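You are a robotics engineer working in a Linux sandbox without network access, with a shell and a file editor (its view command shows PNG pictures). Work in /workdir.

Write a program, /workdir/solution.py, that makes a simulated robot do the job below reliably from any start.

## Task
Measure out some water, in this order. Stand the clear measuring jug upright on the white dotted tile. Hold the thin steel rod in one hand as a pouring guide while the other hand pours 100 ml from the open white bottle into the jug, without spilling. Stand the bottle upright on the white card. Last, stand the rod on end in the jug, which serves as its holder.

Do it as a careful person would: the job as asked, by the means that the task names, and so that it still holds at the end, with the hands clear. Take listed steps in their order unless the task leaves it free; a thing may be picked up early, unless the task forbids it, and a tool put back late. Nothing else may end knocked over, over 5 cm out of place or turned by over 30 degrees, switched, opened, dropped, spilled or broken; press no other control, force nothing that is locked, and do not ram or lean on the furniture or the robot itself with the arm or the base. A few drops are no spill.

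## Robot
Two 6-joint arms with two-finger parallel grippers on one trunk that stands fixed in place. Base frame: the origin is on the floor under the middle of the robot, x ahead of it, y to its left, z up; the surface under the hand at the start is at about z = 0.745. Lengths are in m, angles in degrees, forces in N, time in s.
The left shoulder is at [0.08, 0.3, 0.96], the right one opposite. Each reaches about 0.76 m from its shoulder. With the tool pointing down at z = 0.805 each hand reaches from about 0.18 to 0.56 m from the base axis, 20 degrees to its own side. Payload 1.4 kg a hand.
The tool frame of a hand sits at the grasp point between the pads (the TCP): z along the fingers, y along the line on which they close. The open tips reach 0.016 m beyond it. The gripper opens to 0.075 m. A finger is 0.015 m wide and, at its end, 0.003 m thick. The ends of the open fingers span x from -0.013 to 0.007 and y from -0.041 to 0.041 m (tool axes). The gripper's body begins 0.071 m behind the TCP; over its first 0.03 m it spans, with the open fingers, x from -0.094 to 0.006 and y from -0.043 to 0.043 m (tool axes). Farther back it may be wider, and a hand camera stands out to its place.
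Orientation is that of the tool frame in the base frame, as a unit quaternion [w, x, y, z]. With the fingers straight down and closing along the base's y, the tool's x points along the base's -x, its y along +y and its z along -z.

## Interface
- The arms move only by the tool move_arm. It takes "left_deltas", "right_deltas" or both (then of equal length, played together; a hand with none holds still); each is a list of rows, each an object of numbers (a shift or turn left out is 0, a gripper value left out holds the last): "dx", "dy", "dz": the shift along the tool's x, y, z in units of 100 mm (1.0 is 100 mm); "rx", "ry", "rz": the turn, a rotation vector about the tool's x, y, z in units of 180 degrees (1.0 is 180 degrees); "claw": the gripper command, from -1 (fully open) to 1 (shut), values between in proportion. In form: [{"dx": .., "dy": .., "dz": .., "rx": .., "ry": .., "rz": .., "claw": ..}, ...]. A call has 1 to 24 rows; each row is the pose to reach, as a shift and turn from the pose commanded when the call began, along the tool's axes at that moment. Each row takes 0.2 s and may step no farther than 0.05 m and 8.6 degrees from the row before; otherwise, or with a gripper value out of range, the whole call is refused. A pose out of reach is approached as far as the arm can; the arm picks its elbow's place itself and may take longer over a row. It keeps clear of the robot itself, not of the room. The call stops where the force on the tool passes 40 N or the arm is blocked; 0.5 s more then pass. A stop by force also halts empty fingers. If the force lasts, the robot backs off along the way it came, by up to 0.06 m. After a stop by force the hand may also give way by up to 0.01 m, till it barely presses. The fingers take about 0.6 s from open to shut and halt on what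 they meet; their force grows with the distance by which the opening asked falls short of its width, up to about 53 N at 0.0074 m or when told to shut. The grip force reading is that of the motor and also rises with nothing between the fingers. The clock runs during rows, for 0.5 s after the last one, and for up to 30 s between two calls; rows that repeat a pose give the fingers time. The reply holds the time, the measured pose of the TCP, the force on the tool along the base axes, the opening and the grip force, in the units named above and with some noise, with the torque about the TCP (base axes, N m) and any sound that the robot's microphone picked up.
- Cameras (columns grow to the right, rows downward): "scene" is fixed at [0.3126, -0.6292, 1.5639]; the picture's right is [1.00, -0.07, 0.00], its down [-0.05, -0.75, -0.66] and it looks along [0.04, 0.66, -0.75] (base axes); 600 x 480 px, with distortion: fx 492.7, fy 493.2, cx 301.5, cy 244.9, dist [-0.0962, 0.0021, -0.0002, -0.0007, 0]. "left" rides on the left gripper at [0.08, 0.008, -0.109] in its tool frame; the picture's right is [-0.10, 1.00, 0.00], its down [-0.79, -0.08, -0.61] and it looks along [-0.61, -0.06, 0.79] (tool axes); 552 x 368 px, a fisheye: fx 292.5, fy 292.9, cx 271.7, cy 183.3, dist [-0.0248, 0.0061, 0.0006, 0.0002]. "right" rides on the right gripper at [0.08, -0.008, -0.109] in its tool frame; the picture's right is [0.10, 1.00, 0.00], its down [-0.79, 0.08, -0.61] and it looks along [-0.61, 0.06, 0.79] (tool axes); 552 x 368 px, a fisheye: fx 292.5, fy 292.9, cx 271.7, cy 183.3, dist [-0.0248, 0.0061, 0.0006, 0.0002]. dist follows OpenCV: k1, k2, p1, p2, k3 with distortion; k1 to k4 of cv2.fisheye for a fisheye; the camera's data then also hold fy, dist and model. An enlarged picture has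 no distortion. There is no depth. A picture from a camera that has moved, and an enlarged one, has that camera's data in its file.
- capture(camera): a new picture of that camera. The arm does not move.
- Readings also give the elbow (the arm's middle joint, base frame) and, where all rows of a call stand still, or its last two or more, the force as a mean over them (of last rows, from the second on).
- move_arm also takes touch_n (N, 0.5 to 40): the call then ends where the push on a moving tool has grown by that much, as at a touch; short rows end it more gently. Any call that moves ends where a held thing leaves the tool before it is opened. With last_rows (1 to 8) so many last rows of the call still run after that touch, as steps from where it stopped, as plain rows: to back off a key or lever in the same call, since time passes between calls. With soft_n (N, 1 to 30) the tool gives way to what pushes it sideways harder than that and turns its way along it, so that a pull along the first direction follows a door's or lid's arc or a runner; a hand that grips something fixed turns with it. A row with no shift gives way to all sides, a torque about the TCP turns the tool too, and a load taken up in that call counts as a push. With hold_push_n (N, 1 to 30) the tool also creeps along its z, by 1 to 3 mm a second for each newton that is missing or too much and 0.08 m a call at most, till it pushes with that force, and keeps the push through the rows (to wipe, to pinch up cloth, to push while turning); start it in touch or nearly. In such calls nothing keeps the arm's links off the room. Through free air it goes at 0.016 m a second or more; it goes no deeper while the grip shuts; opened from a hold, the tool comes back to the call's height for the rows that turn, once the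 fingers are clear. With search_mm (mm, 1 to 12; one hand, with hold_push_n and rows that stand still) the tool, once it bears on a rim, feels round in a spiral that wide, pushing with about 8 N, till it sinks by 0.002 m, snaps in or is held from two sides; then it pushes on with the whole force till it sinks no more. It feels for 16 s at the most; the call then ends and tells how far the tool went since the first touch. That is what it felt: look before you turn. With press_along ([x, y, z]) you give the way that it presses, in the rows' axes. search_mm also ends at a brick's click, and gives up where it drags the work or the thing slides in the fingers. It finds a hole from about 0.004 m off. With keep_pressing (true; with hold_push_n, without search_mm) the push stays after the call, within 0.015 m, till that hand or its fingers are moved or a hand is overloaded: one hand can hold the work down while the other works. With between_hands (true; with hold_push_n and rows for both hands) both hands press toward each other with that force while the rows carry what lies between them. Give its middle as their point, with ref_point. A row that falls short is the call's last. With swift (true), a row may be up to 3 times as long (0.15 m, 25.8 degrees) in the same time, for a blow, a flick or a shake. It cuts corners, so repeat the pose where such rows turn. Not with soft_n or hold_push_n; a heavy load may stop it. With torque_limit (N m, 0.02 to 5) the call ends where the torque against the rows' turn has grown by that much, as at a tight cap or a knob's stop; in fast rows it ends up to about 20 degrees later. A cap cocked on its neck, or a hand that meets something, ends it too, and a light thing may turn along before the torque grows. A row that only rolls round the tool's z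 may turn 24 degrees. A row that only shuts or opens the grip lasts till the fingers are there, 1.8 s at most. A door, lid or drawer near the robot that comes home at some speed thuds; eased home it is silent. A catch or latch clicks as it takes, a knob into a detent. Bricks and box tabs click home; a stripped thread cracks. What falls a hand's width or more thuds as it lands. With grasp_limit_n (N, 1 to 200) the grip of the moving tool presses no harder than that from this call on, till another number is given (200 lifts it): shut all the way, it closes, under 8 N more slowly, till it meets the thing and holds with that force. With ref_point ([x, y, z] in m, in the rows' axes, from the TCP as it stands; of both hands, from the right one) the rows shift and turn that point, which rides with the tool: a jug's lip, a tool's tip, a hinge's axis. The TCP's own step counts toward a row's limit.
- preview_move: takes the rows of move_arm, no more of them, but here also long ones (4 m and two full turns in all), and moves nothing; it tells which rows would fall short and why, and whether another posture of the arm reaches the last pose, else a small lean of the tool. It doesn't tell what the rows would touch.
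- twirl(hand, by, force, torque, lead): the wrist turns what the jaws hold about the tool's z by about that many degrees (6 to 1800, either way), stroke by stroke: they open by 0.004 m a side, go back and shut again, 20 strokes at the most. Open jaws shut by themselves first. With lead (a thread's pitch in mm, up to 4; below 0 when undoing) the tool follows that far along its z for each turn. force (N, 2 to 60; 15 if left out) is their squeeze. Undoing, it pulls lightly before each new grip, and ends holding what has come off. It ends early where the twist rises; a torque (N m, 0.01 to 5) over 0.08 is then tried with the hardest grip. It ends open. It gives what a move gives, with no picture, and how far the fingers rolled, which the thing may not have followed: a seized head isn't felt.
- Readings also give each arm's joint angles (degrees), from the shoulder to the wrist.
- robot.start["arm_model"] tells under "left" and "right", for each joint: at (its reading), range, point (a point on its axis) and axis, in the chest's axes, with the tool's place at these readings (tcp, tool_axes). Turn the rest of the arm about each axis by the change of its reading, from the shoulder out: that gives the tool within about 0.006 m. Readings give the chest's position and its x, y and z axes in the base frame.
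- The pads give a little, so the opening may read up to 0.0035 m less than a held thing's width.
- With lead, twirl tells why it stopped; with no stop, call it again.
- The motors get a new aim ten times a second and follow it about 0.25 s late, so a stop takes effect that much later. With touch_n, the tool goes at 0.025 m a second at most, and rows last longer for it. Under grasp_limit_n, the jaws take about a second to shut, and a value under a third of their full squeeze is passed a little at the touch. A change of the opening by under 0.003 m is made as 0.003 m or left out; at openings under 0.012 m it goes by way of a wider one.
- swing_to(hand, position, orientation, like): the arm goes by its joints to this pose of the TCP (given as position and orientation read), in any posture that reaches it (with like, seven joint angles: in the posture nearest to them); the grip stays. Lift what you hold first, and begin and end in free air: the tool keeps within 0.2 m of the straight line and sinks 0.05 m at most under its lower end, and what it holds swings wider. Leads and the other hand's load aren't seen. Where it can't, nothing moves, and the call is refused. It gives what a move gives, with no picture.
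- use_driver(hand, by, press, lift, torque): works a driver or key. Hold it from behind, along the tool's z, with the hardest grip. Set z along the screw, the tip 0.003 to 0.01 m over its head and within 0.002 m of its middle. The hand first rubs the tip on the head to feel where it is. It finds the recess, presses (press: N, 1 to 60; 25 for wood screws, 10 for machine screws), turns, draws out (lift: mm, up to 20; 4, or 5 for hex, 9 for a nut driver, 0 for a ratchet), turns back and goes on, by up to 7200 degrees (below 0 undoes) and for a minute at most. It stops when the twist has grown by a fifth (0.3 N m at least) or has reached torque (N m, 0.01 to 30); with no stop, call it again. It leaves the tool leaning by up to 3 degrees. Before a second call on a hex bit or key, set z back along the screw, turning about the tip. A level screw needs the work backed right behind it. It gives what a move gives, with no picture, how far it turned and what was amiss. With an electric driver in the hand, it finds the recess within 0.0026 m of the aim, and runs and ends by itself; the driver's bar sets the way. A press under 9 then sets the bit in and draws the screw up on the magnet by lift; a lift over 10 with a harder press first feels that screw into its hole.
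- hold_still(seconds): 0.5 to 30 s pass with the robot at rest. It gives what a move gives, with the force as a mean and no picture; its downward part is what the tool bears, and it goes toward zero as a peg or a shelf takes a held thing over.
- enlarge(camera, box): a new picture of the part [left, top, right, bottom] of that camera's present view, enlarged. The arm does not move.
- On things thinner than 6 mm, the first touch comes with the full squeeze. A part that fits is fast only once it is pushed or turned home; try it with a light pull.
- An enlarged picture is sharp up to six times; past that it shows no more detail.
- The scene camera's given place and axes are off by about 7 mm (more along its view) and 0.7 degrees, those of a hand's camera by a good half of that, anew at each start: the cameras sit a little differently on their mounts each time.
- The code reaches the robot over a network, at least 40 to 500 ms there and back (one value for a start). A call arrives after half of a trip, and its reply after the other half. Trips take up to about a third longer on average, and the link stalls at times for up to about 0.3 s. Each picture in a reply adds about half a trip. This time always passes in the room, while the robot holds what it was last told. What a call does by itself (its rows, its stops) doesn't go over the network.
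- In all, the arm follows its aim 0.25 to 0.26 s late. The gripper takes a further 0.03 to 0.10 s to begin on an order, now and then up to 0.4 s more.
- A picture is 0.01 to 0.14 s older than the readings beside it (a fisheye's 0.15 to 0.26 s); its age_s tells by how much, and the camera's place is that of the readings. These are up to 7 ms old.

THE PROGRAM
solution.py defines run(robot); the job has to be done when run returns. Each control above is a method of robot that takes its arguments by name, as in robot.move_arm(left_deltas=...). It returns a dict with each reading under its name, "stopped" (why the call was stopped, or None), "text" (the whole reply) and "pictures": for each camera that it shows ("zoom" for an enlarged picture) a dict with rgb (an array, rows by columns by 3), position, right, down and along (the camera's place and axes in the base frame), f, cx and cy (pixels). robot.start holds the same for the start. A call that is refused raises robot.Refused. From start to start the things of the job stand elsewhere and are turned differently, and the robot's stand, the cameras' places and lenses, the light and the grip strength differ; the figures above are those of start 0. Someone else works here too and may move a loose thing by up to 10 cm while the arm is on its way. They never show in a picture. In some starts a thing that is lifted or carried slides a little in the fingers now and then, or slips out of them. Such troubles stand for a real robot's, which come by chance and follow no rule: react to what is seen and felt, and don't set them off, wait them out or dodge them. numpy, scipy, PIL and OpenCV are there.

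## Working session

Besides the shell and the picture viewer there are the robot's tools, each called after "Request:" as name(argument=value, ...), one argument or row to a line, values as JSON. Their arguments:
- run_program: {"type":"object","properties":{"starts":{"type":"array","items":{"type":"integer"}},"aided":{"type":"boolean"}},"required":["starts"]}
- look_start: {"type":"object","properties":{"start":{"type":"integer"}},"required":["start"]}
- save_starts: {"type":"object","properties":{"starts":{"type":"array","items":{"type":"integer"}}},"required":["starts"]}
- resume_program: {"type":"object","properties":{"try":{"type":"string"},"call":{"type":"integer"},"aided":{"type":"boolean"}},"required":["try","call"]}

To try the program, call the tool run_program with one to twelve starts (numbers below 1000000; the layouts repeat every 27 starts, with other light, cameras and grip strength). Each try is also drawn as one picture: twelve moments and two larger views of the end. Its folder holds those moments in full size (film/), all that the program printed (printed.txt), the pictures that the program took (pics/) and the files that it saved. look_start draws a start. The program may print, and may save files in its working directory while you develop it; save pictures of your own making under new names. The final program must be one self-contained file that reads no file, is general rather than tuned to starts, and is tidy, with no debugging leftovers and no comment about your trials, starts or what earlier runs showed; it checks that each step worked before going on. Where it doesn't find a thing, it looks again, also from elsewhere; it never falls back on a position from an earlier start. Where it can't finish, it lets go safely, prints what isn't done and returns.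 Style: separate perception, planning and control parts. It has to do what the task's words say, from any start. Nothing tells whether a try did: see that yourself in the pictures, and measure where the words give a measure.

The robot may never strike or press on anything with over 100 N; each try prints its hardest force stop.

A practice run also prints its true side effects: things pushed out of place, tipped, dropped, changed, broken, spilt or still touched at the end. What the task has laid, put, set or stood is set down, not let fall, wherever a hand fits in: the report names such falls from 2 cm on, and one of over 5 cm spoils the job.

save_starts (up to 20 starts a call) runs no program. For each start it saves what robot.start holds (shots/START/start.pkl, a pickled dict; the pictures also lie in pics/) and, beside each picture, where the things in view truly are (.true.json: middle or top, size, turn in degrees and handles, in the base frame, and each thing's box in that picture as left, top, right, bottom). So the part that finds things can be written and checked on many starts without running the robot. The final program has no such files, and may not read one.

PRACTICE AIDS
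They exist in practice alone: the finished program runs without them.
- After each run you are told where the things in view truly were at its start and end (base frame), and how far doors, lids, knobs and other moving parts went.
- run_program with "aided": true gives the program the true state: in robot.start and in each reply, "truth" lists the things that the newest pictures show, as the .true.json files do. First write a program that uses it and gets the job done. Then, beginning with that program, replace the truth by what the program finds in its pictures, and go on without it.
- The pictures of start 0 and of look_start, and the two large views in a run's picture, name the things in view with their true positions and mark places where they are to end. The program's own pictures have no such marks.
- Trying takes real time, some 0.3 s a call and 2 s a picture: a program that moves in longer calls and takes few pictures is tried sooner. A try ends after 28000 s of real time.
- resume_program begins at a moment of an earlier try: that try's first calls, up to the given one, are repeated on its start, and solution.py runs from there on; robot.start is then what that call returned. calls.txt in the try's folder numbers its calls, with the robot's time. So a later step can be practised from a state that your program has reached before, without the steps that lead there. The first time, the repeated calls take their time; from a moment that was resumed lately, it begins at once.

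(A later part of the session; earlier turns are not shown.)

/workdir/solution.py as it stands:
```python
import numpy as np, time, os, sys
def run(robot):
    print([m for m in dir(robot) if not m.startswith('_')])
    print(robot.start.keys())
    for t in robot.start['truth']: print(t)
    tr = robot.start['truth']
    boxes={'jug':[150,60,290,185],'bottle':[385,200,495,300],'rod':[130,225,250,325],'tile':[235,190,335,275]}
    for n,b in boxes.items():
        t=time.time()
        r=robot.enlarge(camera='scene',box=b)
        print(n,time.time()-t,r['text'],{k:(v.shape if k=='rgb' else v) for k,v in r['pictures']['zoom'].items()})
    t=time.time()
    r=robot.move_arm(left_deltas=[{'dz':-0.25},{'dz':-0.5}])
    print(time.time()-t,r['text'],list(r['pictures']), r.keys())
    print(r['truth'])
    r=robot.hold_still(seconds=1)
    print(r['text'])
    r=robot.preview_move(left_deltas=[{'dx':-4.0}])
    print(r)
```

View /workdir/dev/a.png

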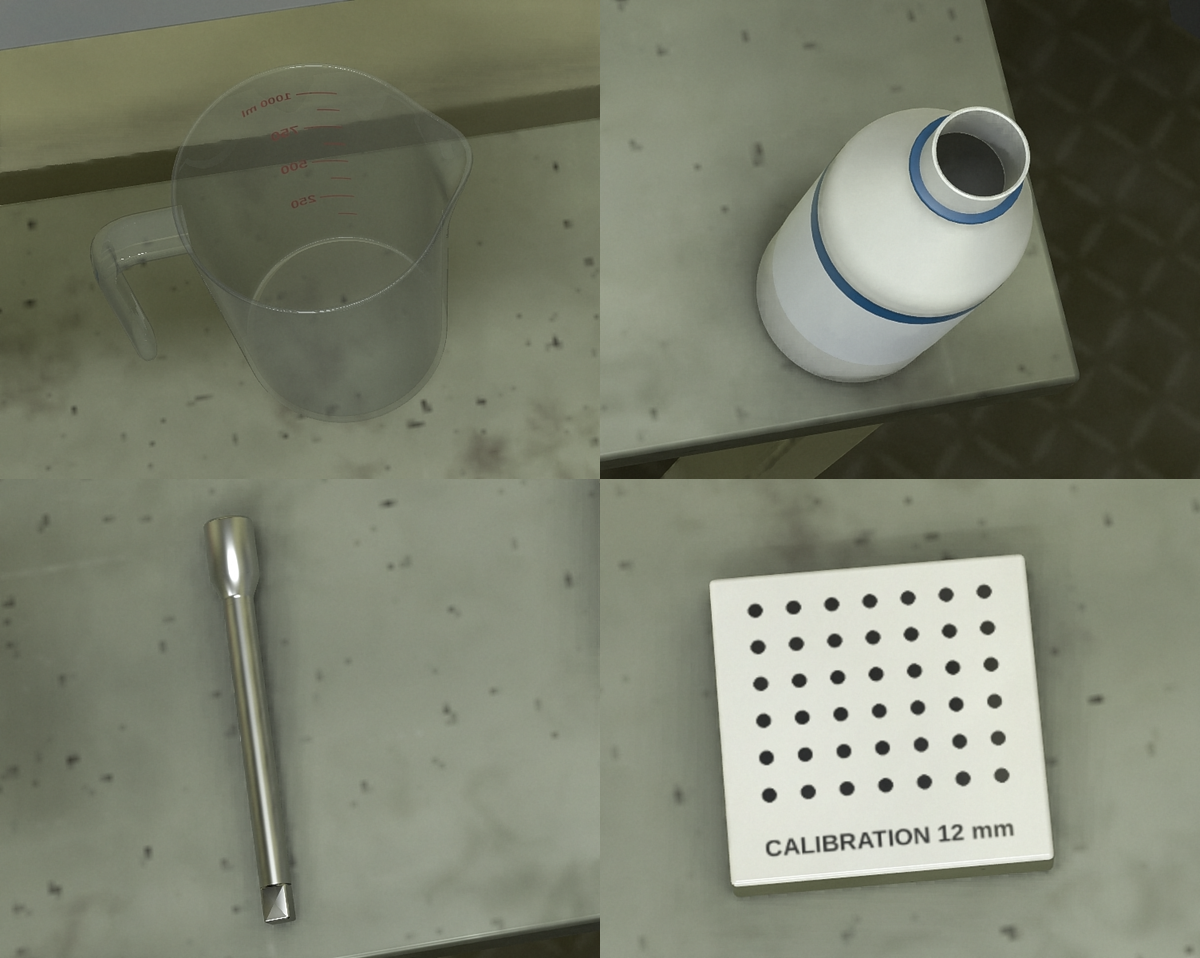

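View /workdir/runs/003_start12/film.png

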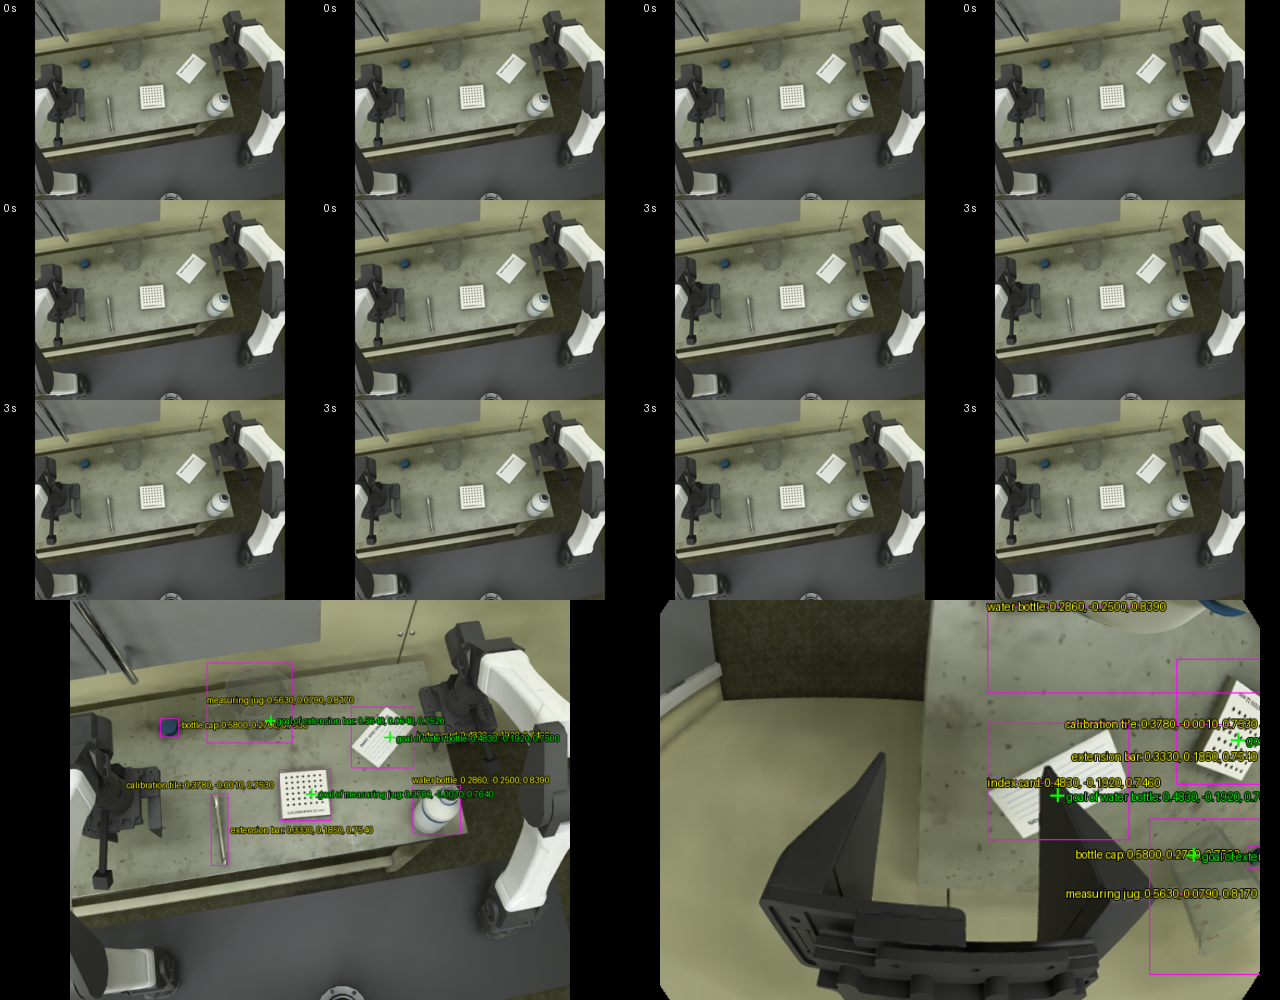

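```bash
cd /workdir; cat > dev/k0.py <<'E'
import pickle,numpy as np
from scipy.spatial.transform import Rotation as Ro
np.set_printoptions(precision=4,suppress=True,linewidth=150)
def fk(m,q):
    R=np.eye(3);t=np.zeros(3);pts=[];axs=[]
    for i in range(7):
        a=np.array(m['axis'][i],float);p=np.array(m['point'][i])
        pts.append(R@p+t);axs.append(R@a)
        if np.linalg.norm(a)==0: continue
        Ri=Ro.from_rotvec(a/np.linalg.norm(a)*np.radians(q[i]-m['at'][i])).as_matrix()
        t=t+R@(p-Ri@p);R=R@Ri
    return np.array(pts),np.array(axs),R@np.array(m['tcp'])+t,R@np.array(m['tool_axes']).T
for s in (0,7,26):
  d=pickle.load(open(f'shots/{s}/start.pkl','rb'))
  for h in ('left','right'):
    m=d['arm_model'][h]
    p,a,t,R=fk(m,[0,0,0,90,0,90,0])
    print(s,h);print(np.hstack([p,a]).round(4) if s==0 else p[3:].ravel());print(t,R.ravel())
for s in range(27):
  d=pickle.load(open(f'shots/{s}/start.pkl','rb'))
  o=[]
  for h in ('left','right'):
    q=d[h+'_orientation'];R=Ro.from_quat([*q[1:],q[0]]).as_matrix();P=d['pictures'][h]
    o.append((R.T@(P['position']-d[h+'_position']),R.T@P['along'],P['f'],P['cx'],P['cy'],P['dist'],P['rgb'].shape))
  if s%4==0: print(s,o[0],'\n  ',o[1], d['pictures']['scene']['rgb'].shape,d['pictures']['scene']['dist'],d['chest position'])
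E
python3 dev/k0.py
```

```text
0 left
[[ 0.06    0.3    -0.0409  0.      0.     -1.    ]
 [ 0.08    0.3     0.      0.0001  1.      0.    ]
 [ 0.08    0.3     0.      0.      0.      0.    ]
 [ 0.08    0.2999  0.264   0.0001  1.     -0.    ]
 [ 0.325   0.2999  0.324   0.0001  1.     -0.    ]
 [ 0.399   0.3     0.3634  0.0001 -0.      1.    ]
 [ 0.4343  0.3     0.324  -1.      0.0001  0.0002]]
[0.5653 0.3    0.28  ] [-0.0001  0.      1.     -0.      1.     -0.0001 -1.     -0.     -0.0002]
0 right
[[ 0.06   -0.3    -0.0409  0.      0.      1.    ]
 [ 0.08   -0.3    -0.     -0.      1.      0.    ]
 [ 0.08   -0.3    -0.      0.      0.      0.    ]
 [ 0.08   -0.3     0.264  -0.      1.     -0.    ]
 [ 0.3251 -0.3     0.324  -0.      1.     -0.    ]
 [ 0.3991 -0.3     0.3634 -0.     -0.     -1.    ]
 [ 0.4343 -0.3     0.3239  1.      0.     -0.0001]]
[ 0.5653 -0.3     0.2799] [-0.0001 -0.0001  1.      0.0001  1.      0.     -1.      0.0001 -0.0001]
7 left
[0.08   0.3    0.264  0.325  0.3    0.324  0.399  0.3001 0.3635 0.4343 0.3    0.324 ]
[0.5653 0.3    0.28  ] [-0.0001  0.      1.     -0.0001  1.     -0.     -1.     -0.0001 -0.0001]
7 right
[ 0.08   -0.3     0.264   0.325  -0.3     0.324   0.3989 -0.3     0.3635  0.4343 -0.3     0.324 ]
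[ 0.5653 -0.3001  0.28  ] [ 0.0001  0.      1.     -0.      1.     -0.     -1.     -0.      0.0001]
26 left
[0.08   0.2999 0.264  0.325  0.3    0.324  0.3989 0.3    0.3635 0.4343 0.3    0.324 ]
[0.5652 0.3    0.2801] [ 0.0001 -0.      1.     -0.      1.      0.     -1.     -0.      0.0001]
26 right
[ 0.08   -0.3     0.264   0.3251 -0.3     0.324   0.399  -0.3     0.3635  0.4344 -0.3     0.3239]
[ 0.5654 -0.3     0.2799] [-0.0001  0.      1.     -0.0001  1.     -0.     -1.     -0.0001 -0.    ]
0 (array([ 0.0802,  0.0077, -0.1096]), array([-0.6093, -0.061 ,  0.7906]), 292.5, 271.7, 183.3, array([-0.0248,  0.0061,  0.0006,  0.0002]), (368, 552, 3)) 
   (array([ 0.0805, -0.0082, -0.1093]), array([-0.6095,  0.061 ,  0.7904]), 292.5, 271.7, 183.3, array([-0.0248,  0.0061,  0.0006,  0.0002]), (368, 552, 3)) (480, 600, 3) [-0.0962  0.0021 -0.0002 -0.0007  0.    ] [0.0, -0.0001, 0.9601]
4 (array([ 0.0804,  0.0081, -0.1094]), array([-0.609 , -0.0596,  0.791 ]), 292.5, 271.7, 183.3, array([-0.0248,  0.0061,  0.0006,  0.0002]), (368, 552, 3)) 
   (array([ 0.0799, -0.0075, -0.1096]), array([-0.6094,  0.0585,  0.7908]), 292.5, 271.7, 183.3, array([-0.0248,  0.0061,  0.0006,  0.0002]), (368, 552, 3)) (480, 600, 3) [-0.0962  0.0021 -0.0002 -0.0007  0.    ] [-0.0001, -0.0001, 0.96]
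8 (array([ 0.0819,  0.0079, -0.1083]), array([-0.6089, -0.0616,  0.7908]), 292.5, 271.7, 183.3, array([-0.0248,  0.0061,  0.0006,  0.0002]), (368, 552, 3)) 
   (array([ 0.0802, -0.0076, -0.1096]), array([-0.6088,  0.0593,  0.7912]), 292.5, 271.7, 183.3, array([-0.0248,  0.0061,  0.0006,  0.0002]), (368, 552, 3)) (480, 600, 3) [-0.0962  0.0021 -0.0002 -0.0007  0.    ] [0.0, 0.0001, 0.9598]
12 (array([ 0.0798,  0.0083, -0.1093]), array([-0.609 , -0.0595,  0.791 ]), 292.5, 271.7, 183.3, array([-0.0248,  0.0061,  0.0006,  0.0002]), (368, 552, 3)) 
   (array([ 0.0801, -0.0079, -0.1096]), array([-0.6091,  0.0602,  0.7907]), 292.5, 271.7, 183.3, array([-0.0248,  0.0061,  0.0006,  0.0002]), (368, 552, 3)) (480, 600, 3) [-0.0962  0.0021 -0.0002 -0.0007  0.    ] [-0.0, -0.0002, 0.9601]
16 (array([ 0.0797,  0.0075, -0.1093]), array([-0.6089, -0.0592,  0.7911]), 292.5, 271.7, 183.3, array([-0.0248,  0.0061,  0.0006,  0.0002]), (368, 552, 3)) 
   (array([ 0.0799, -0.008 , -0.1094]), array([-0.6105,  0.06  ,  0.7898]), 292.5, 271.7, 183.3, array([-0.0248,  0.0061,  0.0006,  0.0002]), (368, 552, 3)) (480, 600, 3) [-0.0962  0.0021 -0.0002 -0.0007  0.    ] [0.0001, 0.0001, 0.9601]
20 (array([ 0.0803,  0.0081, -0.1095]), array([-0.6087, -0.0596,  0.7912]), 292.5, 271.7, 183.3, array([-0.0248,  0.0061,  0.0006,  0.0002]), (368, 552, 3)) 
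   (array([ 0.0797, -0.0077, -0.1097]), array([-0.609 ,  0.057 ,  0.7911]), 292.5, 271.7, 183.3, array([-0.0248,  0.0061,  0.0006,  0.0002]), (368, 552, 3)) (480, 600, 3) [-0.0962  0.0021 -0.0002 -0.0007  0.    ] [0.0001, 0.0, 0.96]
24 (array([ 0.08  ,  0.0081, -0.1095]), array([-0.6094, -0.0593,  0.7907]), 292.5, 271.7, 183.3, array([-0.0248,  0.0061,  0.0006,  0.0002]), (368, 552, 3)) 
   (array([ 0.0802, -0.0076, -0.1096]), array([-0.6092,  0.0605,  0.7907]), 292.5, 271.7, 183.3, array([-0.0248,  0.0061,  0.0006,  0.0002]), (368, 552, 3)) (480, 600, 3) [-0.0962  0.0021 -0.0002 -0.0007  0.    ] [0.0, 0.0, 0.9599]
```

```bash
cd /workdir; cat > dev/common.py <<'E'
import pickle,json,numpy as np,cv2
np.set_printoptions(precision=4,suppress=True,linewidth=170)
def start(s): return pickle.load(open(f'/workdir/shots/{s}/start.pkl','rb'))
def truth(s):
    T={}
    for c in ['scene','left','right']:
        for t in json.load(open(f'/workdir/shots/{s}/pics/000_{c}.true.json'))['things']: T[t['name']]=t
    return T
def rays(P,uv):
    uv=np.array(uv,float).reshape(-1,1,2)
    K=np.array([[P['f'],0,P['cx']],[0,P.get('fy',P['f']),P['cy']],[0,0,1]])
    if P.get('model')=='fisheye': n=cv2.fisheye.undistortPoints(uv,K,np.array(P['dist'],float))
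    elif 'dist' in P: n=cv2.undistortPoints(uv,K,np.array(P['dist'],float))
    else: n=cv2.undistortPoints(uv,K,None)
    n=n.reshape(-1,2);d=n[:,:1]*np.array(P['right'])+n[:,1:]*np.array(P['down'])+np.array(P['along'])
    return d/np.linalg.norm(d,axis=1,keepdims=True)
def tri(os_,ds):
    A=np.zeros((3,3));b=np.zeros(3)
    for o,d in zip(os_,ds):
        M=np.eye(3)-np.outer(d,d);A+=M;b+=M@o
    x=np.linalg.solve(A,b)
    return x,[round(float(np.linalg.norm(np.cross(x-o,d))),3) for o,d in zip(os_,ds)]
def tile(files,cols,out,scale=1):
    ims=[cv2.imread(f) if isinstance(f,str) else f for f in files]
    h=max(i.shape[0] for i in ims);w=max(i.shape[1] for i in ims)
    rows=(len(ims)+cols-1)//cols
    C=np.zeros((rows*h,cols*w,3),np.uint8)
    for k,i in enumerate(ims):
        if i.ndim==2: i=np.dstack([i]*3)
        C[k//cols*h:k//cols*h+i.shape[0],k%cols*w:k%cols*w+i.shape[1]]=i
    if scale!=1: C=cv2.resize(C,None,fx=scale,fy=scale,interpolation=cv2.INTER_AREA if scale<1 else cv2.INTER_CUBIC)
    cv2.imwrite(out,C)
E
cat > dev/room.py <<'E'
from common import *
pts={'cab front right bottom':{0:(393,121),4:(396,183),6:(386,174),10:(357,160),12:(301,50),11:(276,141),5:(267,116),1:(452,165)},
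'cab back right bottom':{0:(533,122),4:(546,234),6:(548,218),10:(467,162),19:(481,181)},
'cab front left bottom':{11:(70,228),2:(52,313),15:(178,68)},
'handle R bottom':{11:(209,166),5:(163,190),12:(78,98),2:(218,128),16:(116,205),15:(250,95)},
'handle L bottom':{11:(176,181),5:(116,222),2:(245,95),16:(66,280),15:(226,85)},
'table front right':{0:(250,433),12:(476,281),19:(222,401),25:(289,398),10:(240,411),5:(428,229)},
'table back right':{0:(487,413),12:(424,73),19:(424,421),25:(494,369),10:(443,408)},
}
for n,o in pts.items():
    O=[];D=[]
    for s,uv in o.items():
        P=start(s)['pictures']['scene'];c=np.array(truth(s)['bottle cap']['centre']);c[2]=0
        O.append(P['position']-c);D.append(rays(P,[uv])[0])
    print(n,*tri(O,D))
pts={'plat front right':{0:(217,118),1:(241,135),4:(309,89),6:(273,110),25:(229,37)},'plat front -y':{4:(124,416),19:(158,445),7:(163,410)},'plat back -y':{4:(2,355),19:(31,427),7:(35,389)},'pole foot':{0:(94,248),25:(140,271),4:(142,182),1:(62,281)}}
for n,o in pts.items():
    O=[];D=[]
    for s,uv in o.items():
        P=start(s)['pictures']['scene']
        O.append(P['position']);D.append(rays(P,[uv])[0])
    print(n,*tri(O,D))
for n in ['measuring jug','calibration tile','extension bar','water bottle','index card']:
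    a=np.array([np.array(truth(s)[n]['centre'])-truth(s)['bottle cap']['centre'] for s in range(27)]);b=np.array([truth(s)[n]['centre'] for s in range(27)])
    print(n,a.min(0)[:2],a.max(0)[:2],'base',b.min(0)[:2],b.max(0)[:2])
E
cd dev; python3 room.py
```

```text
cab front right bottom [-0.0982 -0.3068  1.1491] [0.003, 0.021, 0.009, 0.007, 0.004, 0.019, 0.021, 0.01]
cab back right bottom [ 0.1091 -0.3377  1.1661] [0.006, 0.018, 0.021, 0.006, 0.008]
cab front left bottom [-0.1076  0.2911  1.1697] [0.012, 0.008, 0.009]
handle R bottom [-0.1273 -0.0544  1.1774] [0.014, 0.021, 0.005, 0.027, 0.018, 0.011]
handle L bottom [-0.1531  0.0327  1.2072] [0.023, 0.017, 0.027, 0.013, 0.018]
table front right [-0.3415 -0.5928  0.7333] [0.007, 0.009, 0.011, 0.011, 0.011, 0.014]
table back right [ 0.0791 -0.5894  0.733 ] [0.004, 0.011, 0.012, 0.015, 0.008]
plat front right [0.1678 0.428  0.8567] [0.003, 0.025, 0.029, 0.008, 0.01]
plat front -y [ 0.1784 -0.4333  0.8506] [0.006, 0.014, 0.013]
plat back -y [-0.0733 -0.4343  0.856 ] [0.005, 0.005, 0.009]
pole foot [-0.0469  0.0045  0.8624] [0.002, 0.005, 0.018, 0.016]
measuring jug [-0.119 -0.36 ] [ 0.018 -0.113] base [ 0.461 -0.09 ] [0.693 0.211]
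calibration tile [-0.293 -0.407] [-0.155 -0.214] base [ 0.258 -0.135] [0.475 0.109]
extension bar [-0.307 -0.247] [-0.125  0.009] base [0.223 0.032] [0.505 0.323]
water bottle [-0.31  -0.562] [-0.105 -0.429] base [ 0.278 -0.287] [ 0.511 -0.08 ]
index card [-0.116 -0.554] [ 0.028 -0.404] base [ 0.476 -0.273] [ 0.755 -0.034]
```

```bash
cd /workdir; mkdir -p exp; cat > exp/base.py <<'E'
import math, time, pickle
import numpy as np, cv2
from scipy.spatial.transform import Rotation
np.set_printoptions(precision=4,suppress=True,linewidth=170)
UP=np.array([0,0,1.])
def unit(v): v=np.asarray(v,float); return v/np.linalg.norm(v)
def rot(v): return cv2.Rodrigues(np.asarray(v,float))[0]
def rotvec(R): return Rotation.from_matrix(R).as_rotvec()
def pose(R,p):
    T=np.eye(4);T[:3,:3]=R;T[:3,3]=p;return T
def inv(T): return pose(T[:3,:3].T,-T[:3,:3].T@T[:3,3])
def Ry(a): c,s=math.cos(a),math.sin(a);return np.array([[c,0,s],[0,1,0],[-s,0,c]])
def Rz(a): c,s=math.cos(a),math.sin(a);return np.array([[c,-s,0],[s,c,0],[0,0,1]])
def Rx(a): c,s=math.cos(a),math.sin(a);return np.array([[1,0,0],[0,c,-s],[0,s,c]])
SIDE={'left':1,'right':-1}
# internal joints (rad): yaw(+ccw), shoulder, elbow, wrist pitch, wrist yaw (0 straight), roll
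def from_read(h,a):
    s=SIDE[h];a=np.radians(a)
    return np.array([-s*a[0],a[1],a[3],a[4],s*(a[5]-math.pi/2),-s*a[6]])
TOOL=np.array([[0,0,1.],[0,1,0],[-1,0,0]])
def frames(h,q):
    R0=Rz(q[0]);p0=np.array([0.06,0.3*SIDE[h],0.96])
    p1=p0+R0@[0.02,0,0];R1=R0@Ry(q[1])
    p2=p1+R1@[0,0,0.264];R2=R1@Ry(q[2]-math.pi/2)
    p3=p2+R2@[0.245,0,0.06];R3=R2@Ry(q[3])
    p4=p3+R3@[0.074,0,0];R4=R3@Rz(q[4])
    R5=R4@Rx(q[5])@TOOL;p5=p4+R5@[0.044,0,0.1663]
    return [pose(*x) for x in ((R0,p0),(R1,p1),(R2,p2),(R3,p3),(R4,p4),(R5,p5))]
def fk(h,q): return frames(h,q)[-1]
LO=np.radians([-145,-86,4,-86,-86,-116]);HI=np.radians([145,116,173,86,86,116])
def ik(h,T):
    R=T[:3,:3];w=T[:3,3]-R@[0.044,0,0.1663]-[0.06,0.3*SIDE[h],0.96]
    yaw=math.atan2(w[1],w[0]);M=Rz(-yaw)@R@TOOL.T
    z=M[:,0];pitch=math.atan2(-z[2],z[0]);wy=math.asin(max(-1,min(1,z[1])))
    N=(Ry(pitch)@Rz(wy)).T@M;roll=math.atan2(N[2,1],N[1,1])
    r=math.hypot(w[0],w[1])-0.02-0.074*math.cos(pitch);hh=w[2]+0.074*math.sin(pitch)
    a,b=0.264,math.hypot(0.245,0.06);d=math.hypot(r,hh)
    c=(d*d-a*a-b*b)/(2*a*b)
    if abs(c)>1: return None
    bend=math.acos(c);sh=math.atan2(r,hh)-math.atan2(b*math.sin(bend),a+b*c)
    el=bend+math.atan2(0.06,0.245)
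    wp=(pitch-(sh+el-math.pi/2)+math.pi)%(2*math.pi)-math.pi
    q=np.array([yaw,sh,el,wp,wy,roll])
    return q if np.all(q>=LO) and np.all(q<=HI) else None
def read_pose(r,h):
    o=r[h+'_orientation'];return pose(Rotation.from_quat([*o[1:],o[0]]).as_matrix(),r[h+'_position'])
class Rob:
    def __init__(s,robot):
        s.robot=robot;s.r=robot.start;s.cmd={h:fk(h,s.q(h)) for h in SIDE};s.log=[]
    def q(s,h): return from_read(h,s.r[h+'_joint angles'])
    def T(s,h): return read_pose(s.r,h)
    def rows(s,h,Ts,claw=None,**kw):
        for i in range(0,len(Ts),24):
            C=inv(s.cmd[h]);rows=[]
            for T in Ts[i:i+24]:
                D=C@T;v=rotvec(D[:3,:3])/math.pi;d=D[:3,3]*10
                row=dict(zip(['dx','dy','dz','rx','ry','rz'],map(float,[*d,*v])))
                if claw is not None: row['claw']=claw
                rows.append(row)
            s.r=s.robot.move_arm(**{h+'_deltas':rows},**kw);s.cmd[h]=T
            if s.r['stopped']:
                print('STOPPED',s.r['stopped']);s.cmd[h]=s.T(h);return False
        return True
    def joints(s,h,qs,step=0.03,turn=6,**kw):
        q0=ik(h,s.cmd[h]);q0=s.q(h) if q0 is None else q0;Ts=[]
        for q in qs:
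            fine=[fk(h,q0+(q-q0)*t) for t in np.linspace(0,1,21)]
            m=max(max(np.linalg.norm(a[:3,3]-b[:3,3])/step,np.linalg.norm(rotvec(a[:3,:3].T@b[:3,:3]))/math.radians(turn)) for a,b in zip(fine,fine[1:]))
            n=max(1,math.ceil(m*20));Ts+=[fk(h,q0+(q-q0)*k/n) for k in range(1,n+1)];q0=q
        return s.rows(h,Ts,**kw)
    def line(s,h,T,step=0.02,turn=5,**kw):
        A=s.cmd[h];d=T[:3,3]-A[:3,3];v=rotvec(T[:3,:3]@A[:3,:3].T)
        n=max(1,math.ceil(max(np.linalg.norm(d)/step,np.linalg.norm(v)/math.radians(turn))))
        return s.rows(h,[pose(rot(v*k/n)@A[:3,:3],A[:3,3]+d*k/n) for k in range(1,n+1)],**kw)
    def shot(s,cam,box=None,tag=''):
        r=s.robot.capture(camera=cam) if box is None else s.robot.enlarge(camera=cam,box=[int(b) for b in box])
        P=dict(list(r['pictures'].values())[0]);P['cam']=cam;P['tag']=tag
        P['q']={h:s.q(h) for h in SIDE};P['T']={h:s.T(h) for h in SIDE};P['cmd']=dict(s.cmd);P['truth']=r.get('truth');P['text']=r['text'];P['gap']={h:s.r[h+'_finger_gap'] for h in SIDE}
        s.log.append(P);return P
    def save(s,name='log.pkl'): pickle.dump(s.log,open(name,'wb'))
def project(P,X):
    X=np.atleast_2d(X)-P['position'];x,y,z=X@P['right'],X@P['down'],X@P['along']
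    if P.get('model')=='fisheye':
        r=np.hypot(x,y)+1e-12;t=np.arctan2(r,z);k=P['dist'];t2=t*t
        s=t*(1+t2*(k[0]+t2*(k[1]+t2*(k[2]+t2*k[3]))))/r;x,y=x*s,y*s
    else:
        x,y=x/z,y/z
        if 'dist' in P:
            k1,k2,p1,p2,k3=P['dist'];r2=x*x+y*y;s=1+r2*(k1+r2*(k2+r2*k3))
            x,y=x*s+2*p1*x*y+p2*(r2+2*x*x),y*s+p1*(r2+2*y*y)+2*p2*x*y
    return np.stack([P['cx']+P['f']*x,P['cy']+P.get('fy',P['f'])*y],1)
def box_of(P,X,pad=0):
    uv=project(P,X);H,W=P['rgb'].shape[:2]
    return [max(0,uv[:,0].min()-pad),max(0,uv[:,1].min()-pad),min(W,uv[:,0].max()+pad),min(H,uv[:,1].max()+pad)]
def things(r): return {t['name']:t for t in r['truth']}
E
cat > dev/k1.py <<'E'
import sys;sys.path.insert(0,'/workdir/exp')
from base import *
from common import start
import k0
for s in (0,7,26):
  d=start(s)
  for h in SIDE:
    m=d['arm_model'][h]
    for k in range(3):
        a=np.array([np.random.uniform(*r)*0.7+0.3*np.mean(r) for r in m['range']])
        _,_,t,R=k0.fk(m,a);q=from_read(h,a);T=fk(h,q);q2=ik(h,T)
        print('CHK',h,T[:3,3]-t-[0,0,.96],np.abs(T[:3,:3]-R).max().round(4),None if q2 is None else np.abs(q2-q).max().round(5))
E
cd dev; python3 k1.py | grep CHK
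cd ..; cat > exp/e1.py <<'E'
def run(robot):
    R=Rob(robot);S=robot.start['pictures']['scene']
    h='right'
    def look(tag):
        T=R.T(h);c=[T[:3,3]+T[:3,:3]@[x,y,z] for x in(-.11,.1) for y in (-.06,.06) for z in (-.2,.02)]
        R.shot('scene',box_of(S,c),tag);print(tag,'err',R.T(h)[:3,3]-R.cmd[h][:3,3],np.degrees(rotvec(R.T(h)[:3,:3]@R.cmd[h][:3,:3].T)))
    T=R.cmd[h].copy();T[:3,3]=[0.42,-0.3,1.0];T1=R.cmd[h].copy();T1[2,3]=1.0
    print(ik(h,T1))
    R.line(h,T1)
    for roll in (0,-25,65,110,-70,-112):
        q=ik(h,T1);q[5]=math.radians(roll);R.joints(h,[q]);look(roll)
    R.rows(h,[R.cmd[h]]*4,claw=1);look('shut');R.shot('right')
    R.save()
E
cat exp/base.py exp/e1.py > solution.py
```

```text
Traceback (most recent call last):
  File "/workdir/dev/k1.py", line 4, in <module>
    import k0
  File "/workdir/dev/k0.py", line 14, in <module>
    d=pickle.load(open(f'shots/{s}/start.pkl','rb'))
                  ~~~~^^^^^^^^^^^^^^^^^^^^^^^^^^^^^
FileNotFoundError: [Errno 2] No such file or directory: 'shots/0/start.pkl'
```

Request:
run_program(
  starts=[26],
  aided=true,
)

```text
start 26: the program crashed; ended at 1 s after 1 calls; force stops 0; side effects: none; picture: runs/004_start26/film.png
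truly, at the start (base frame, m): measuring jug middle [0.611, 0.078, 0.817], turned -175.0 degrees; calibration tile middle [0.393, -0.113, 0.753], turned -154.0 degrees; extension bar middle [0.422, 0.032, 0.754], turned -179.0 degrees; water bottle middle [0.397, -0.243, 0.839], turned 30.0 degrees; index card middle [0.601, -0.214, 0.746], turned -97.0 degrees; bottle cap middle [0.63, 0.27, 0.753], turned 0.0 degrees
truly, at the end (base frame, m): measuring jug middle [0.611, 0.078, 0.817], turned -175.0 degrees; calibration tile middle [0.393, -0.113, 0.753], turned -154.0 degrees; extension bar middle [0.422, 0.032, 0.754], turned -179.0 degrees; water bottle middle [0.397, -0.243, 0.839], turned 30.0 degrees; index card middle [0.601, -0.214, 0.746], turned -97.0 degrees; bottle cap middle [0.63, 0.27, 0.753], turned 0.0 degrees
None
Traceback (most recent call last):
  File "solution.py", line 106, in run
    q=ik(h,T1);q[5]=math.radians(roll);R.joints(h,[q]);look(roll)
               ~^^^
TypeError: 'NoneType' object does not support item assignment
```

```bash
cd /workdir; sed -i 's#f.shots/{s}#f'"'"'/workdir/shots/{s}#' dev/k0.py; cd dev; python3 k1.py | grep CHK | head -8; python3 - <<'E'
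import sys;sys.path.insert(0,'/workdir/exp')
from base import *
def toolR(pitch,yaw=0,roll=0): return Rz(math.radians(yaw))@Ry(math.radians(pitch))@Rx(math.radians(roll))@TOOL
for pitch in (90,75,60,45,30,15,0):
    print('pitch',pitch,end=': ')
    for z in (0.76,0.85,0.9,0.95,1.0,1.05,1.1):
        xs=[x for x in np.arange(0.1,0.9,0.005) if ik('left',pose(toolR(pitch),[x,0.3,z])) is not None]
        print(f'z{z}:',(f'{min(xs)-0.06:.2f}-{max(xs)-.06:.2f}' if xs else '--'),end='  ')
    print()
E
```

```text
CHK left [-0. -0.  0.] 0.0002 0.0
CHK left [-0.  0.  0.] 0.0002 None
CHK left [ 0. -0.  0.] 0.0002 0.0
CHK right [ 0.0001  0.     -0.    ] 0.0002 0.0
CHK right [-0.  0. -0.] 0.0001 0.0
CHK right [ 0.     -0.0001  0.0001] 0.0001 0.0
CHK left [-0. -0. -0.] 0.0001 0.0
CHK left [ 0. -0. -0.] 0.0002 0.0
pitch 90: z0.76: 0.07-0.49  z0.85: 0.04-0.47  z0.9: 0.04-0.45  z0.95: 0.04-0.41  z1.0: 0.11-0.34  z1.05: --  z1.1: --  
pitch 75: z0.76: 0.13-0.55  z0.85: 0.04-0.54  z0.9: 0.04-0.52  z0.95: 0.04-0.50  z1.0: 0.08-0.46  z1.05: 0.14-0.40  z1.1: --  
pitch 60: z0.76: 0.20-0.62  z0.85: 0.07-0.60  z0.9: 0.05-0.59  z0.95: 0.05-0.57  z1.0: 0.06-0.54  z1.05: 0.09-0.51  z1.1: 0.14-0.46  
pitch 45: z0.76: 0.26-0.68  z0.85: 0.19-0.67  z0.9: 0.12-0.66  z0.95: 0.09-0.64  z1.0: 0.09-0.62  z1.05: 0.09-0.59  z1.1: 0.09-0.55  
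pitch 30: z0.76: 0.32-0.72  z0.85: 0.29-0.72  z0.9: 0.19-0.71  z0.95: 0.16-0.70  z1.0: 0.13-0.68  z1.05: 0.13-0.66  z1.1: 0.13-0.63  
pitch 15: z0.76: 0.47-0.75  z0.85: 0.35-0.76  z0.9: 0.33-0.76  z0.95: 0.22-0.75  z1.0: 0.20-0.74  z1.05: 0.16-0.72  z1.1: 0.15-0.70  
pitch 0: z0.76: 0.59-0.75  z0.85: 0.54-0.77  z0.9: 0.48-0.78  z0.95: 0.35-0.78  z1.0: 0.31-0.77  z1.05: 0.23-0.76  z1.1: 0.19-0.74  
```

```bash
cd /workdir; cat > exp/e1.py <<'E'
def run(robot):
    R=Rob(robot);S=robot.start['pictures']['scene']
    h='right'
    def look(tag):
        T=R.T(h);c=[T[:3,3]+T[:3,:3]@[x,y,z] for x in(-.11,.1) for y in (-.06,.06) for z in (-.2,.02)]
        R.shot('scene',box_of(S,c),tag);print(tag,'err',R.T(h)[:3,3]-R.cmd[h][:3,3],np.degrees(rotvec(R.T(h)[:3,:3]@R.cmd[h][:3,:3].T)))
    T1=R.cmd[h].copy();T1[:3,3]=[0.44,-0.33,0.96]
    T0=R.cmd[h].copy();T0[:3,3]=[0.48,-0.33,0.92]
    R.line(h,T0);R.line(h,T1)
    for roll in (0,-40,50,110,-80,-114):
        q=ik(h,T1);q[5]=math.radians(roll);R.joints(h,[q]);look(roll)
    R.shot('right')
    R.rows(h,[R.cmd[h]]*4,claw=1);look('shut');R.shot('right')
    R.save()
E
cat exp/base.py exp/e1.py > solution.py
```

```text
(no output)
```

Request:
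run_program(
  starts=[26],
  aided=true,
)

```text
start 26: the program ran to its end; ended at 24 s after 19 calls; force stops 0; side effects: none; picture: runs/005_start26/film.png
truly, at the start (base frame, m): measuring jug middle [0.611, 0.078, 0.817], turned -175.0 degrees; calibration tile middle [0.393, -0.113, 0.753], turned -154.0 degrees; extension bar middle [0.422, 0.032, 0.754], turned -179.0 degrees; water bottle middle [0.397, -0.243, 0.839], turned 30.0 degrees; index card middle [0.601, -0.214, 0.746], turned -97.0 degrees; bottle cap middle [0.63, 0.27, 0.753], turned 0.0 degrees
truly, at the end (base frame, m): measuring jug middle [0.611, 0.078, 0.817], turned -175.0 degrees; calibration tile middle [0.393, -0.113, 0.753], turned -154.0 degrees; extension bar middle [0.422, 0.032, 0.754], turned -179.0 degrees; water bottle middle [0.397, -0.243, 0.839], turned 30.0 degrees; index card middle [0.601, -0.214, 0.746], turned -97.0 degrees; bottle cap middle [0.63, 0.27, 0.753], turned 0.0 degrees
0 err [ 0.0011  0.0006 -0.0051] [0.0864 0.4675 0.3329]
-40 err [-0.0006  0.0002 -0.0038] [ 0.1958  0.6894 -0.2218]
50 err [-0.0008 -0.0001 -0.0032] [0.1511 0.7194 0.2959]
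110 err [-0.0008  0.0009 -0.0027] [0.1796 0.6069 0.473 ]
-80 err [-0.001   0.     -0.0032] [-0.0139  0.7725 -0.2426]
-114 err [-0.0013  0.0003 -0.0043] [ 0.0929  0.7037 -0.3223]
shut err [-0.0018  0.0006 -0.0037] [ 0.1586  0.7981 -0.0034]
```

```bash
cd /workdir; ls runs/005_start26; cat > dev/v1.py <<'E'
import sys;sys.path.insert(0,'/workdir/exp')
from base import *
from common import tile
L=pickle.load(open('/workdir/runs/005_start26/log.pkl','rb'))
ims=[]
for P in L:
    im=(255*(P['rgb'][:,:,::-1]/255.)**0.6).astype(np.uint8).copy()
    if P['cam']=='scene':
        T=P['T']['right']
        def ln(a,b,c):
            uv=project(P,[T[:3,:3]@a+T[:3,3],T[:3,:3]@b+T[:3,3]]).astype(int);cv2.line(im,tuple(uv[0]),tuple(uv[1]),c,1)
        for y in(-.043,.043):
            for z in (-.071,-.101): ln([-.094,y,z],[.006,y,z],(0,255,0))
            for x in (-.094,.006): ln([x,y,-.071],[x,y,-.101],(0,255,0))
            ln([-.013,y,.016],[.007,y,.016],(0,0,255))
        ln([0,0,0],[.08,-.008,-.109],(255,0,0));ln([-.044,0,0],[-.044,0,-.1663],(255,255,0))
    ims.append(im)
tile([ims[i] for i in (0,1,2,3,4,7)],3,'a.png')
E
cd dev; python3 v1.py
```

```text
calls.txt
film
film.png
log.pkl
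pics
printed.txt
solution.py
```

View /workdir/dev/a.png

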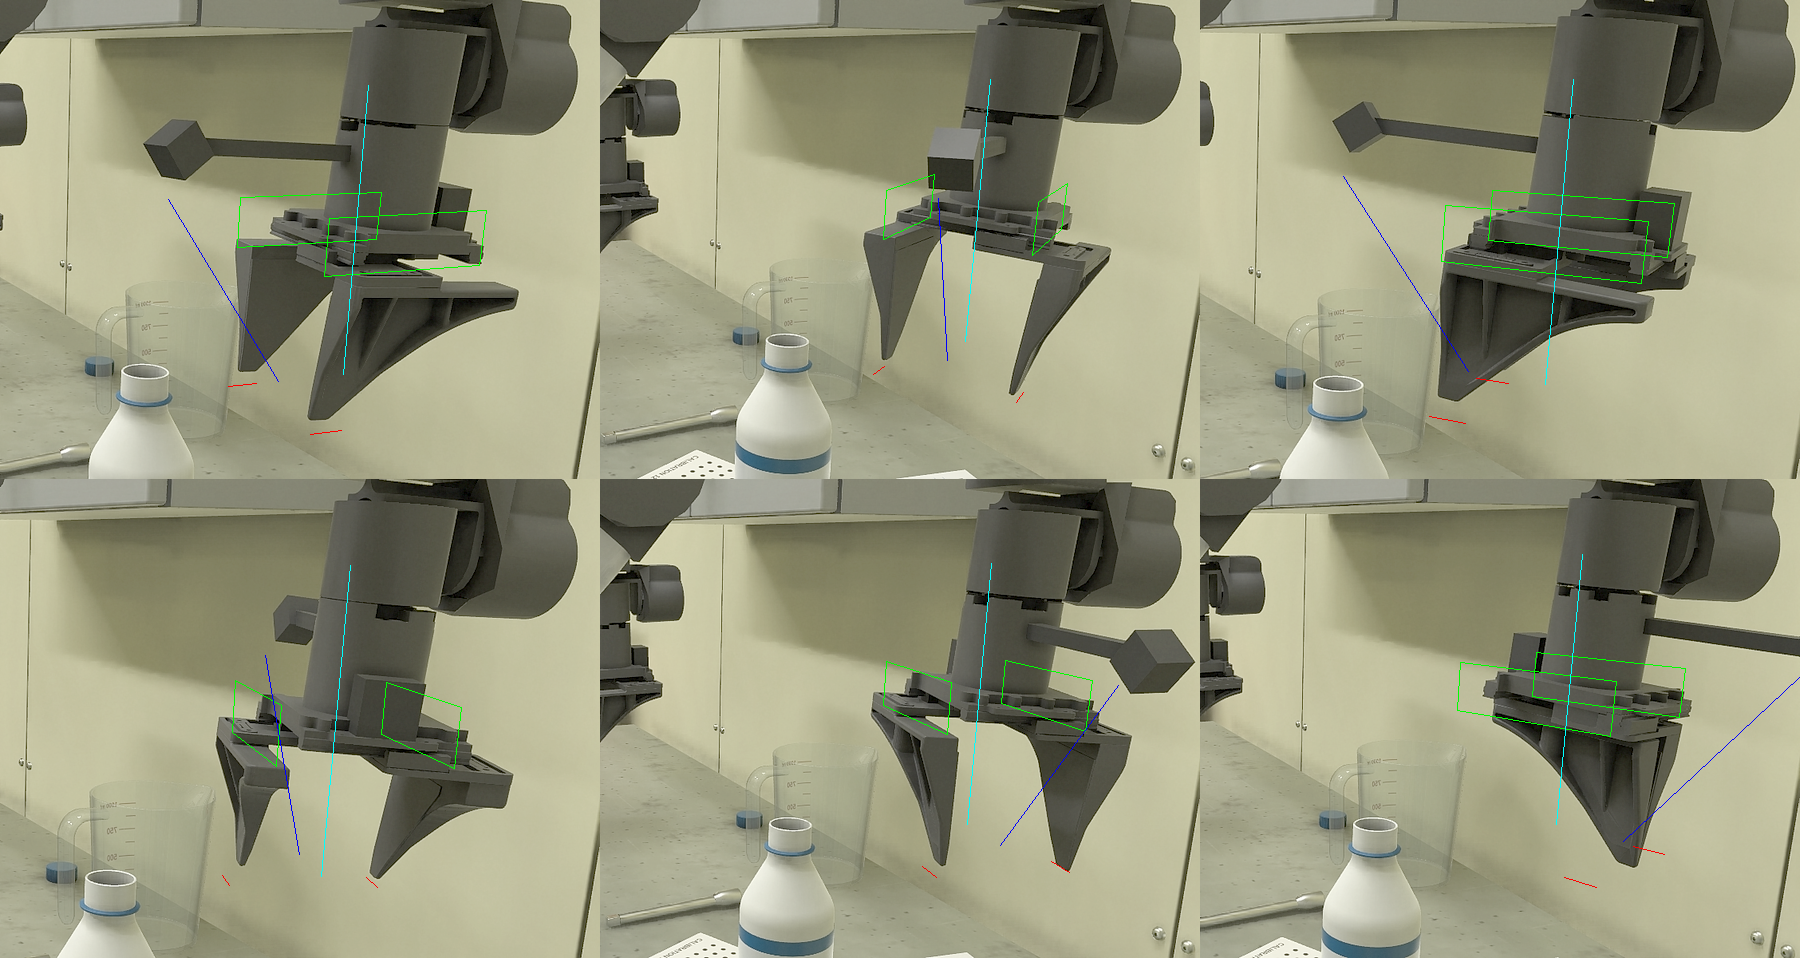

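```bash
cd /workdir; cat > exp/coll.py <<'E'
def _rots(a,axis):
    c,s=np.cos(a),np.sin(a);R=np.zeros((len(a),3,3));i,j,k=axis,(axis+1)%3,(axis+2)%3
    R[:,i,i]=1;R[:,j,j]=c;R[:,k,k]=c;R[:,j,k]=-s;R[:,k,j]=s;return R
def bframes(h,Q):
    Q=np.atleast_2d(Q);R0=_rots(Q[:,0],2);p0=np.zeros((len(Q),3))+[0.06,0.3*SIDE[h],0.96]
    p1=p0+R0@[0.02,0,0];R1=R0@_rots(Q[:,1],1)
    p2=p1+R1@[0,0,0.264];R2=R1@_rots(Q[:,2]-math.pi/2,1)
    p3=p2+R2@[0.245,0,0.06];R3=R2@_rots(Q[:,3],1)
    p4=p3+R3@[0.074,0,0];R4=R3@_rots(Q[:,4],2)
    R5=R4@_rots(Q[:,5],0)@TOOL;p5=p4+R5@[0.044,0,0.1663]
    return [(R0,p0),(R1,p1),(R2,p2),(R3,p3),(R4,p4),(R5,p5)]
def hand_balls(gap=0.075):
    B=[(-0.044,0,z,0.032) for z in (-0.166,-0.135,-0.105)]+[(0.09,0,-0.122,0.023),(0.055,0,-0.122,0.01),(0.02,0,-0.122,0.01)]
    B+=[(x,y,-0.08,0.02) for x in (-0.01,-0.045,-0.08) for y in (-0.028,0,0.028)]
    for s in(-1,1):
        B+=[(x,s*(gap/2+y),z,r) for x,y,z,r in ((0,.003,.01,.007),(-.003,.004,-.002,.009),(-.006,.006,-.016,.012),(-.006,.01,-.036,.014),(-.027,.008,-.03,.014),(-.006,.014,-.055,.016),(-.035,.014,-.052,.016),(-.06,.016,-.052,.014),(-.085,.018,-.053,.012))]
    return np.array(B)
LINK_BALLS={1:np.array([(0,0,z,0.038) for z in (0.1,0.16,0.22)]),2:np.array([(0,0,0,0.05),(0.04,0,0.05,0.045)]+[(x,0,0.06,0.036) for x in (0.09,0.14,0.19,0.245)]),3:np.array([(0.04,0,0.03,0.035),(0.074,0,0.065,0.04)])}
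def balls(h,Q,hand):
    F=bframes(h,Q);C=[];r=[]
    for k,B in [*LINK_BALLS.items(),(5,hand)]:
        R,p=F[k];C.append(np.einsum('nij,bj->nbi',R,B[:,:3])+p[:,None]);r.append(B[:,3])
    return np.concatenate(C,1),np.concatenate(r)
def box(lo,hi):
    c,e=(np.array(lo)+hi)/2,(np.array(hi)-lo)/2
    def f(X):
        d=np.abs(X-c)-e;return np.linalg.norm(np.maximum(d,0),axis=-1)+np.minimum(d.max(-1),0)
    return f
def post(xy,r,top):
    def f(X):
        a=np.hypot(X[...,0]-xy[0],X[...,1]-xy[1])-r;b=X[...,2]-top
        return np.hypot(np.maximum(a,0),np.maximum(b,0))+np.minimum(np.maximum(a,b),0)
    return f
def cloud(C,r): return lambda X:(np.linalg.norm(X[...,None,:]-C,axis=-1)-r).min(-1)
def clearance(h,Q,obs,hand):
    C,r=balls(h,Q,hand);return np.min([(f(C)-r).min(1) for f in obs],0)
def plan(h,q0,q1,obs,hand,margin=0.025,seed=0):
    rng=np.random.default_rng(seed);c0,c1=clearance(h,np.array([q0,q1]),obs,hand)
    def free(a,b):
        n=max(2,int(np.abs(b-a).max()/0.04)+2);Q=a+(b-a)*np.linspace(0,1,n)[:,None]
        need=np.minimum(margin,np.minimum(c0-.002+0.05*np.abs(Q-q0).max(1),c1-.002+0.05*np.abs(Q-q1).max(1)))
        return np.all(clearance(h,Q,obs,hand)>=need)
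    if free(q0,q1): return [q1]
    best=None
    for k in range(600):
        m=np.clip((q0+q1)/2+rng.normal(size=6)*rng.uniform(.2,.9),LO,HI);cost=np.linalg.norm(m-q0)+np.linalg.norm(m-q1)
        if (best is None or cost<best[0]) and free(q0,m) and free(m,q1): best=(cost,m)
        if best and k>100: break
    return None if best is None else [best[1],q1]
def true_world(R,h,tr,skip=()):
    cap=tr['bottle cap']['centre'];o='left' if h=='right' else 'right'
    obs=[box([-1,-2,0],[2,2,.745]),box([-.08,-.44,0],[.175,.44,.86]),post([-.047,0],.035,2),box([cap[0]+.1,-2,0],[2,2,2]),box([cap[0]-.14,cap[1]-.33,1.145],[2,2,2])]
    C,r=balls(o,R.q(o),hand_balls());obs.append(cloud(C[0],r))
    if 'jug' not in skip:
        j=tr['measuring jug'];obs+=[post(j['centre'],.085,j['foot_top_z'][1])]
    if 'bottle' not in skip: obs.append(post(tr['water bottle']['centre'],.035,.935))
    obs.append(post(tr['calibration tile']['centre'],.07,.761))
    return obs
def toolR(pitch,yaw=0,roll=0): return Rz(math.radians(yaw))@Ry(math.radians(pitch))@Rx(math.radians(roll))@TOOL
def cam_mount(h):
    s=SIDE[h];a=unit([-0.609,-0.06*s,0.791]);r=unit([-0.098*s,0.995,0]);r=unit(r-a*(r@a))
    return pose(np.stack([r,np.cross(a,r),a],1),[0.08,0.008*s,-0.1095])
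def lift_off(R):
    T=R.cmd['left'].copy();T[0,3]=0.28;R.line('left',T);T[2,3]=0.97;R.line('left',T.copy())
    T=R.cmd['right'].copy();T[2,3]=0.93;T[0,3]=min(T[0,3],.48);R.line('right',T);R.line('right',pose(toolR(75),[T[0,3],-0.32,1.0]))
E
sed -i 's/s.r=s.robot.move_arm(\*\*{h+._deltas.:rows},\*\*kw);s.cmd\[h\]=T$/s.r=s.robot.move_arm(**{h+"_deltas":rows},**kw);s.cmd[h]=T.copy()/' exp/base.py
cat > exp/e2.py <<'E'
def run(robot):
    R=Rob(robot);tr=things(robot.start);rng=np.random.default_rng(1)
    lift_off(R)
    c=np.array(tr['calibration tile']['centre'])+[0,0,.008];corn=[c+[x,y,0] for x in(-.07,.07) for y in(-.07,.07)]
    R.shot('scene',box_of(robot.start['pictures']['scene'],corn))
    for h in SIDE:
        home=R.q(h);n=0;obs=true_world(R,h,tr)
        while n<24:
            q=rng.uniform(LO,HI);q[0]=rng.uniform(-1.3,1.3);q[1]=rng.uniform(-.5,1.5)
            C=fk(h,q)@cam_mount(h);v=inv(C)[:3]@[*c,1];d=np.linalg.norm(v)
            if not(.15<d<.42 and abs(math.atan2(v[0],v[2]))<.55 and -.38<math.atan2(v[1],v[2])<-.2 and C[2,3]-c[2]>.5*d): continue
            if clearance(h,q,obs,hand_balls())[0]<.035: continue
            p=plan(h,ik(h,R.cmd[h]),q,obs,hand_balls())
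            if p is None: continue
            n+=1;R.joints(h,p);R.r=robot.hold_still(seconds=0.5)
            P=R.shot(h,tag='wide');R.shot(h,box_of(P,corn,25),tag='zoom')
            print(h,np.degrees(q).round(0),'dq',np.degrees(R.q(h)-q).round(1),'dp',(1000*(R.T(h)-R.cmd[h])[:3,3]).round(1),R.r[h+'_wrist_force'])
        R.joints(h,plan(h,ik(h,R.cmd[h]),home,obs,hand_balls()))
    R.save()
E
cat exp/base.py exp/coll.py exp/e2.py > solution.py; python3 -c "
import sys;sys.path.insert(0,'dev')
exec(open('solution.py').read())
from common import start
d=start(12)
for h in SIDE:
    P=d['pictures'][h];T=read_pose(d,h);print(inv(T)@pose(np.stack([P['right'],P['down'],P['along']],1),P['position'])-cam_mount(h))
"
```

```text
[[ 0.0004 -0.0001 -0.0001 -0.0002]
 [ 0.0001  0.0002  0.0005  0.0003]
 [-0.0003  0.      0.0001  0.0002]
 [ 0.      0.      0.      0.    ]]
[[ 0.0004  0.0002 -0.0002  0.0001]
 [-0.0001  0.0002  0.0002  0.0001]
 [-0.0001 -0.0002 -0.0003 -0.0001]
 [ 0.      0.      0.      0.    ]]
```

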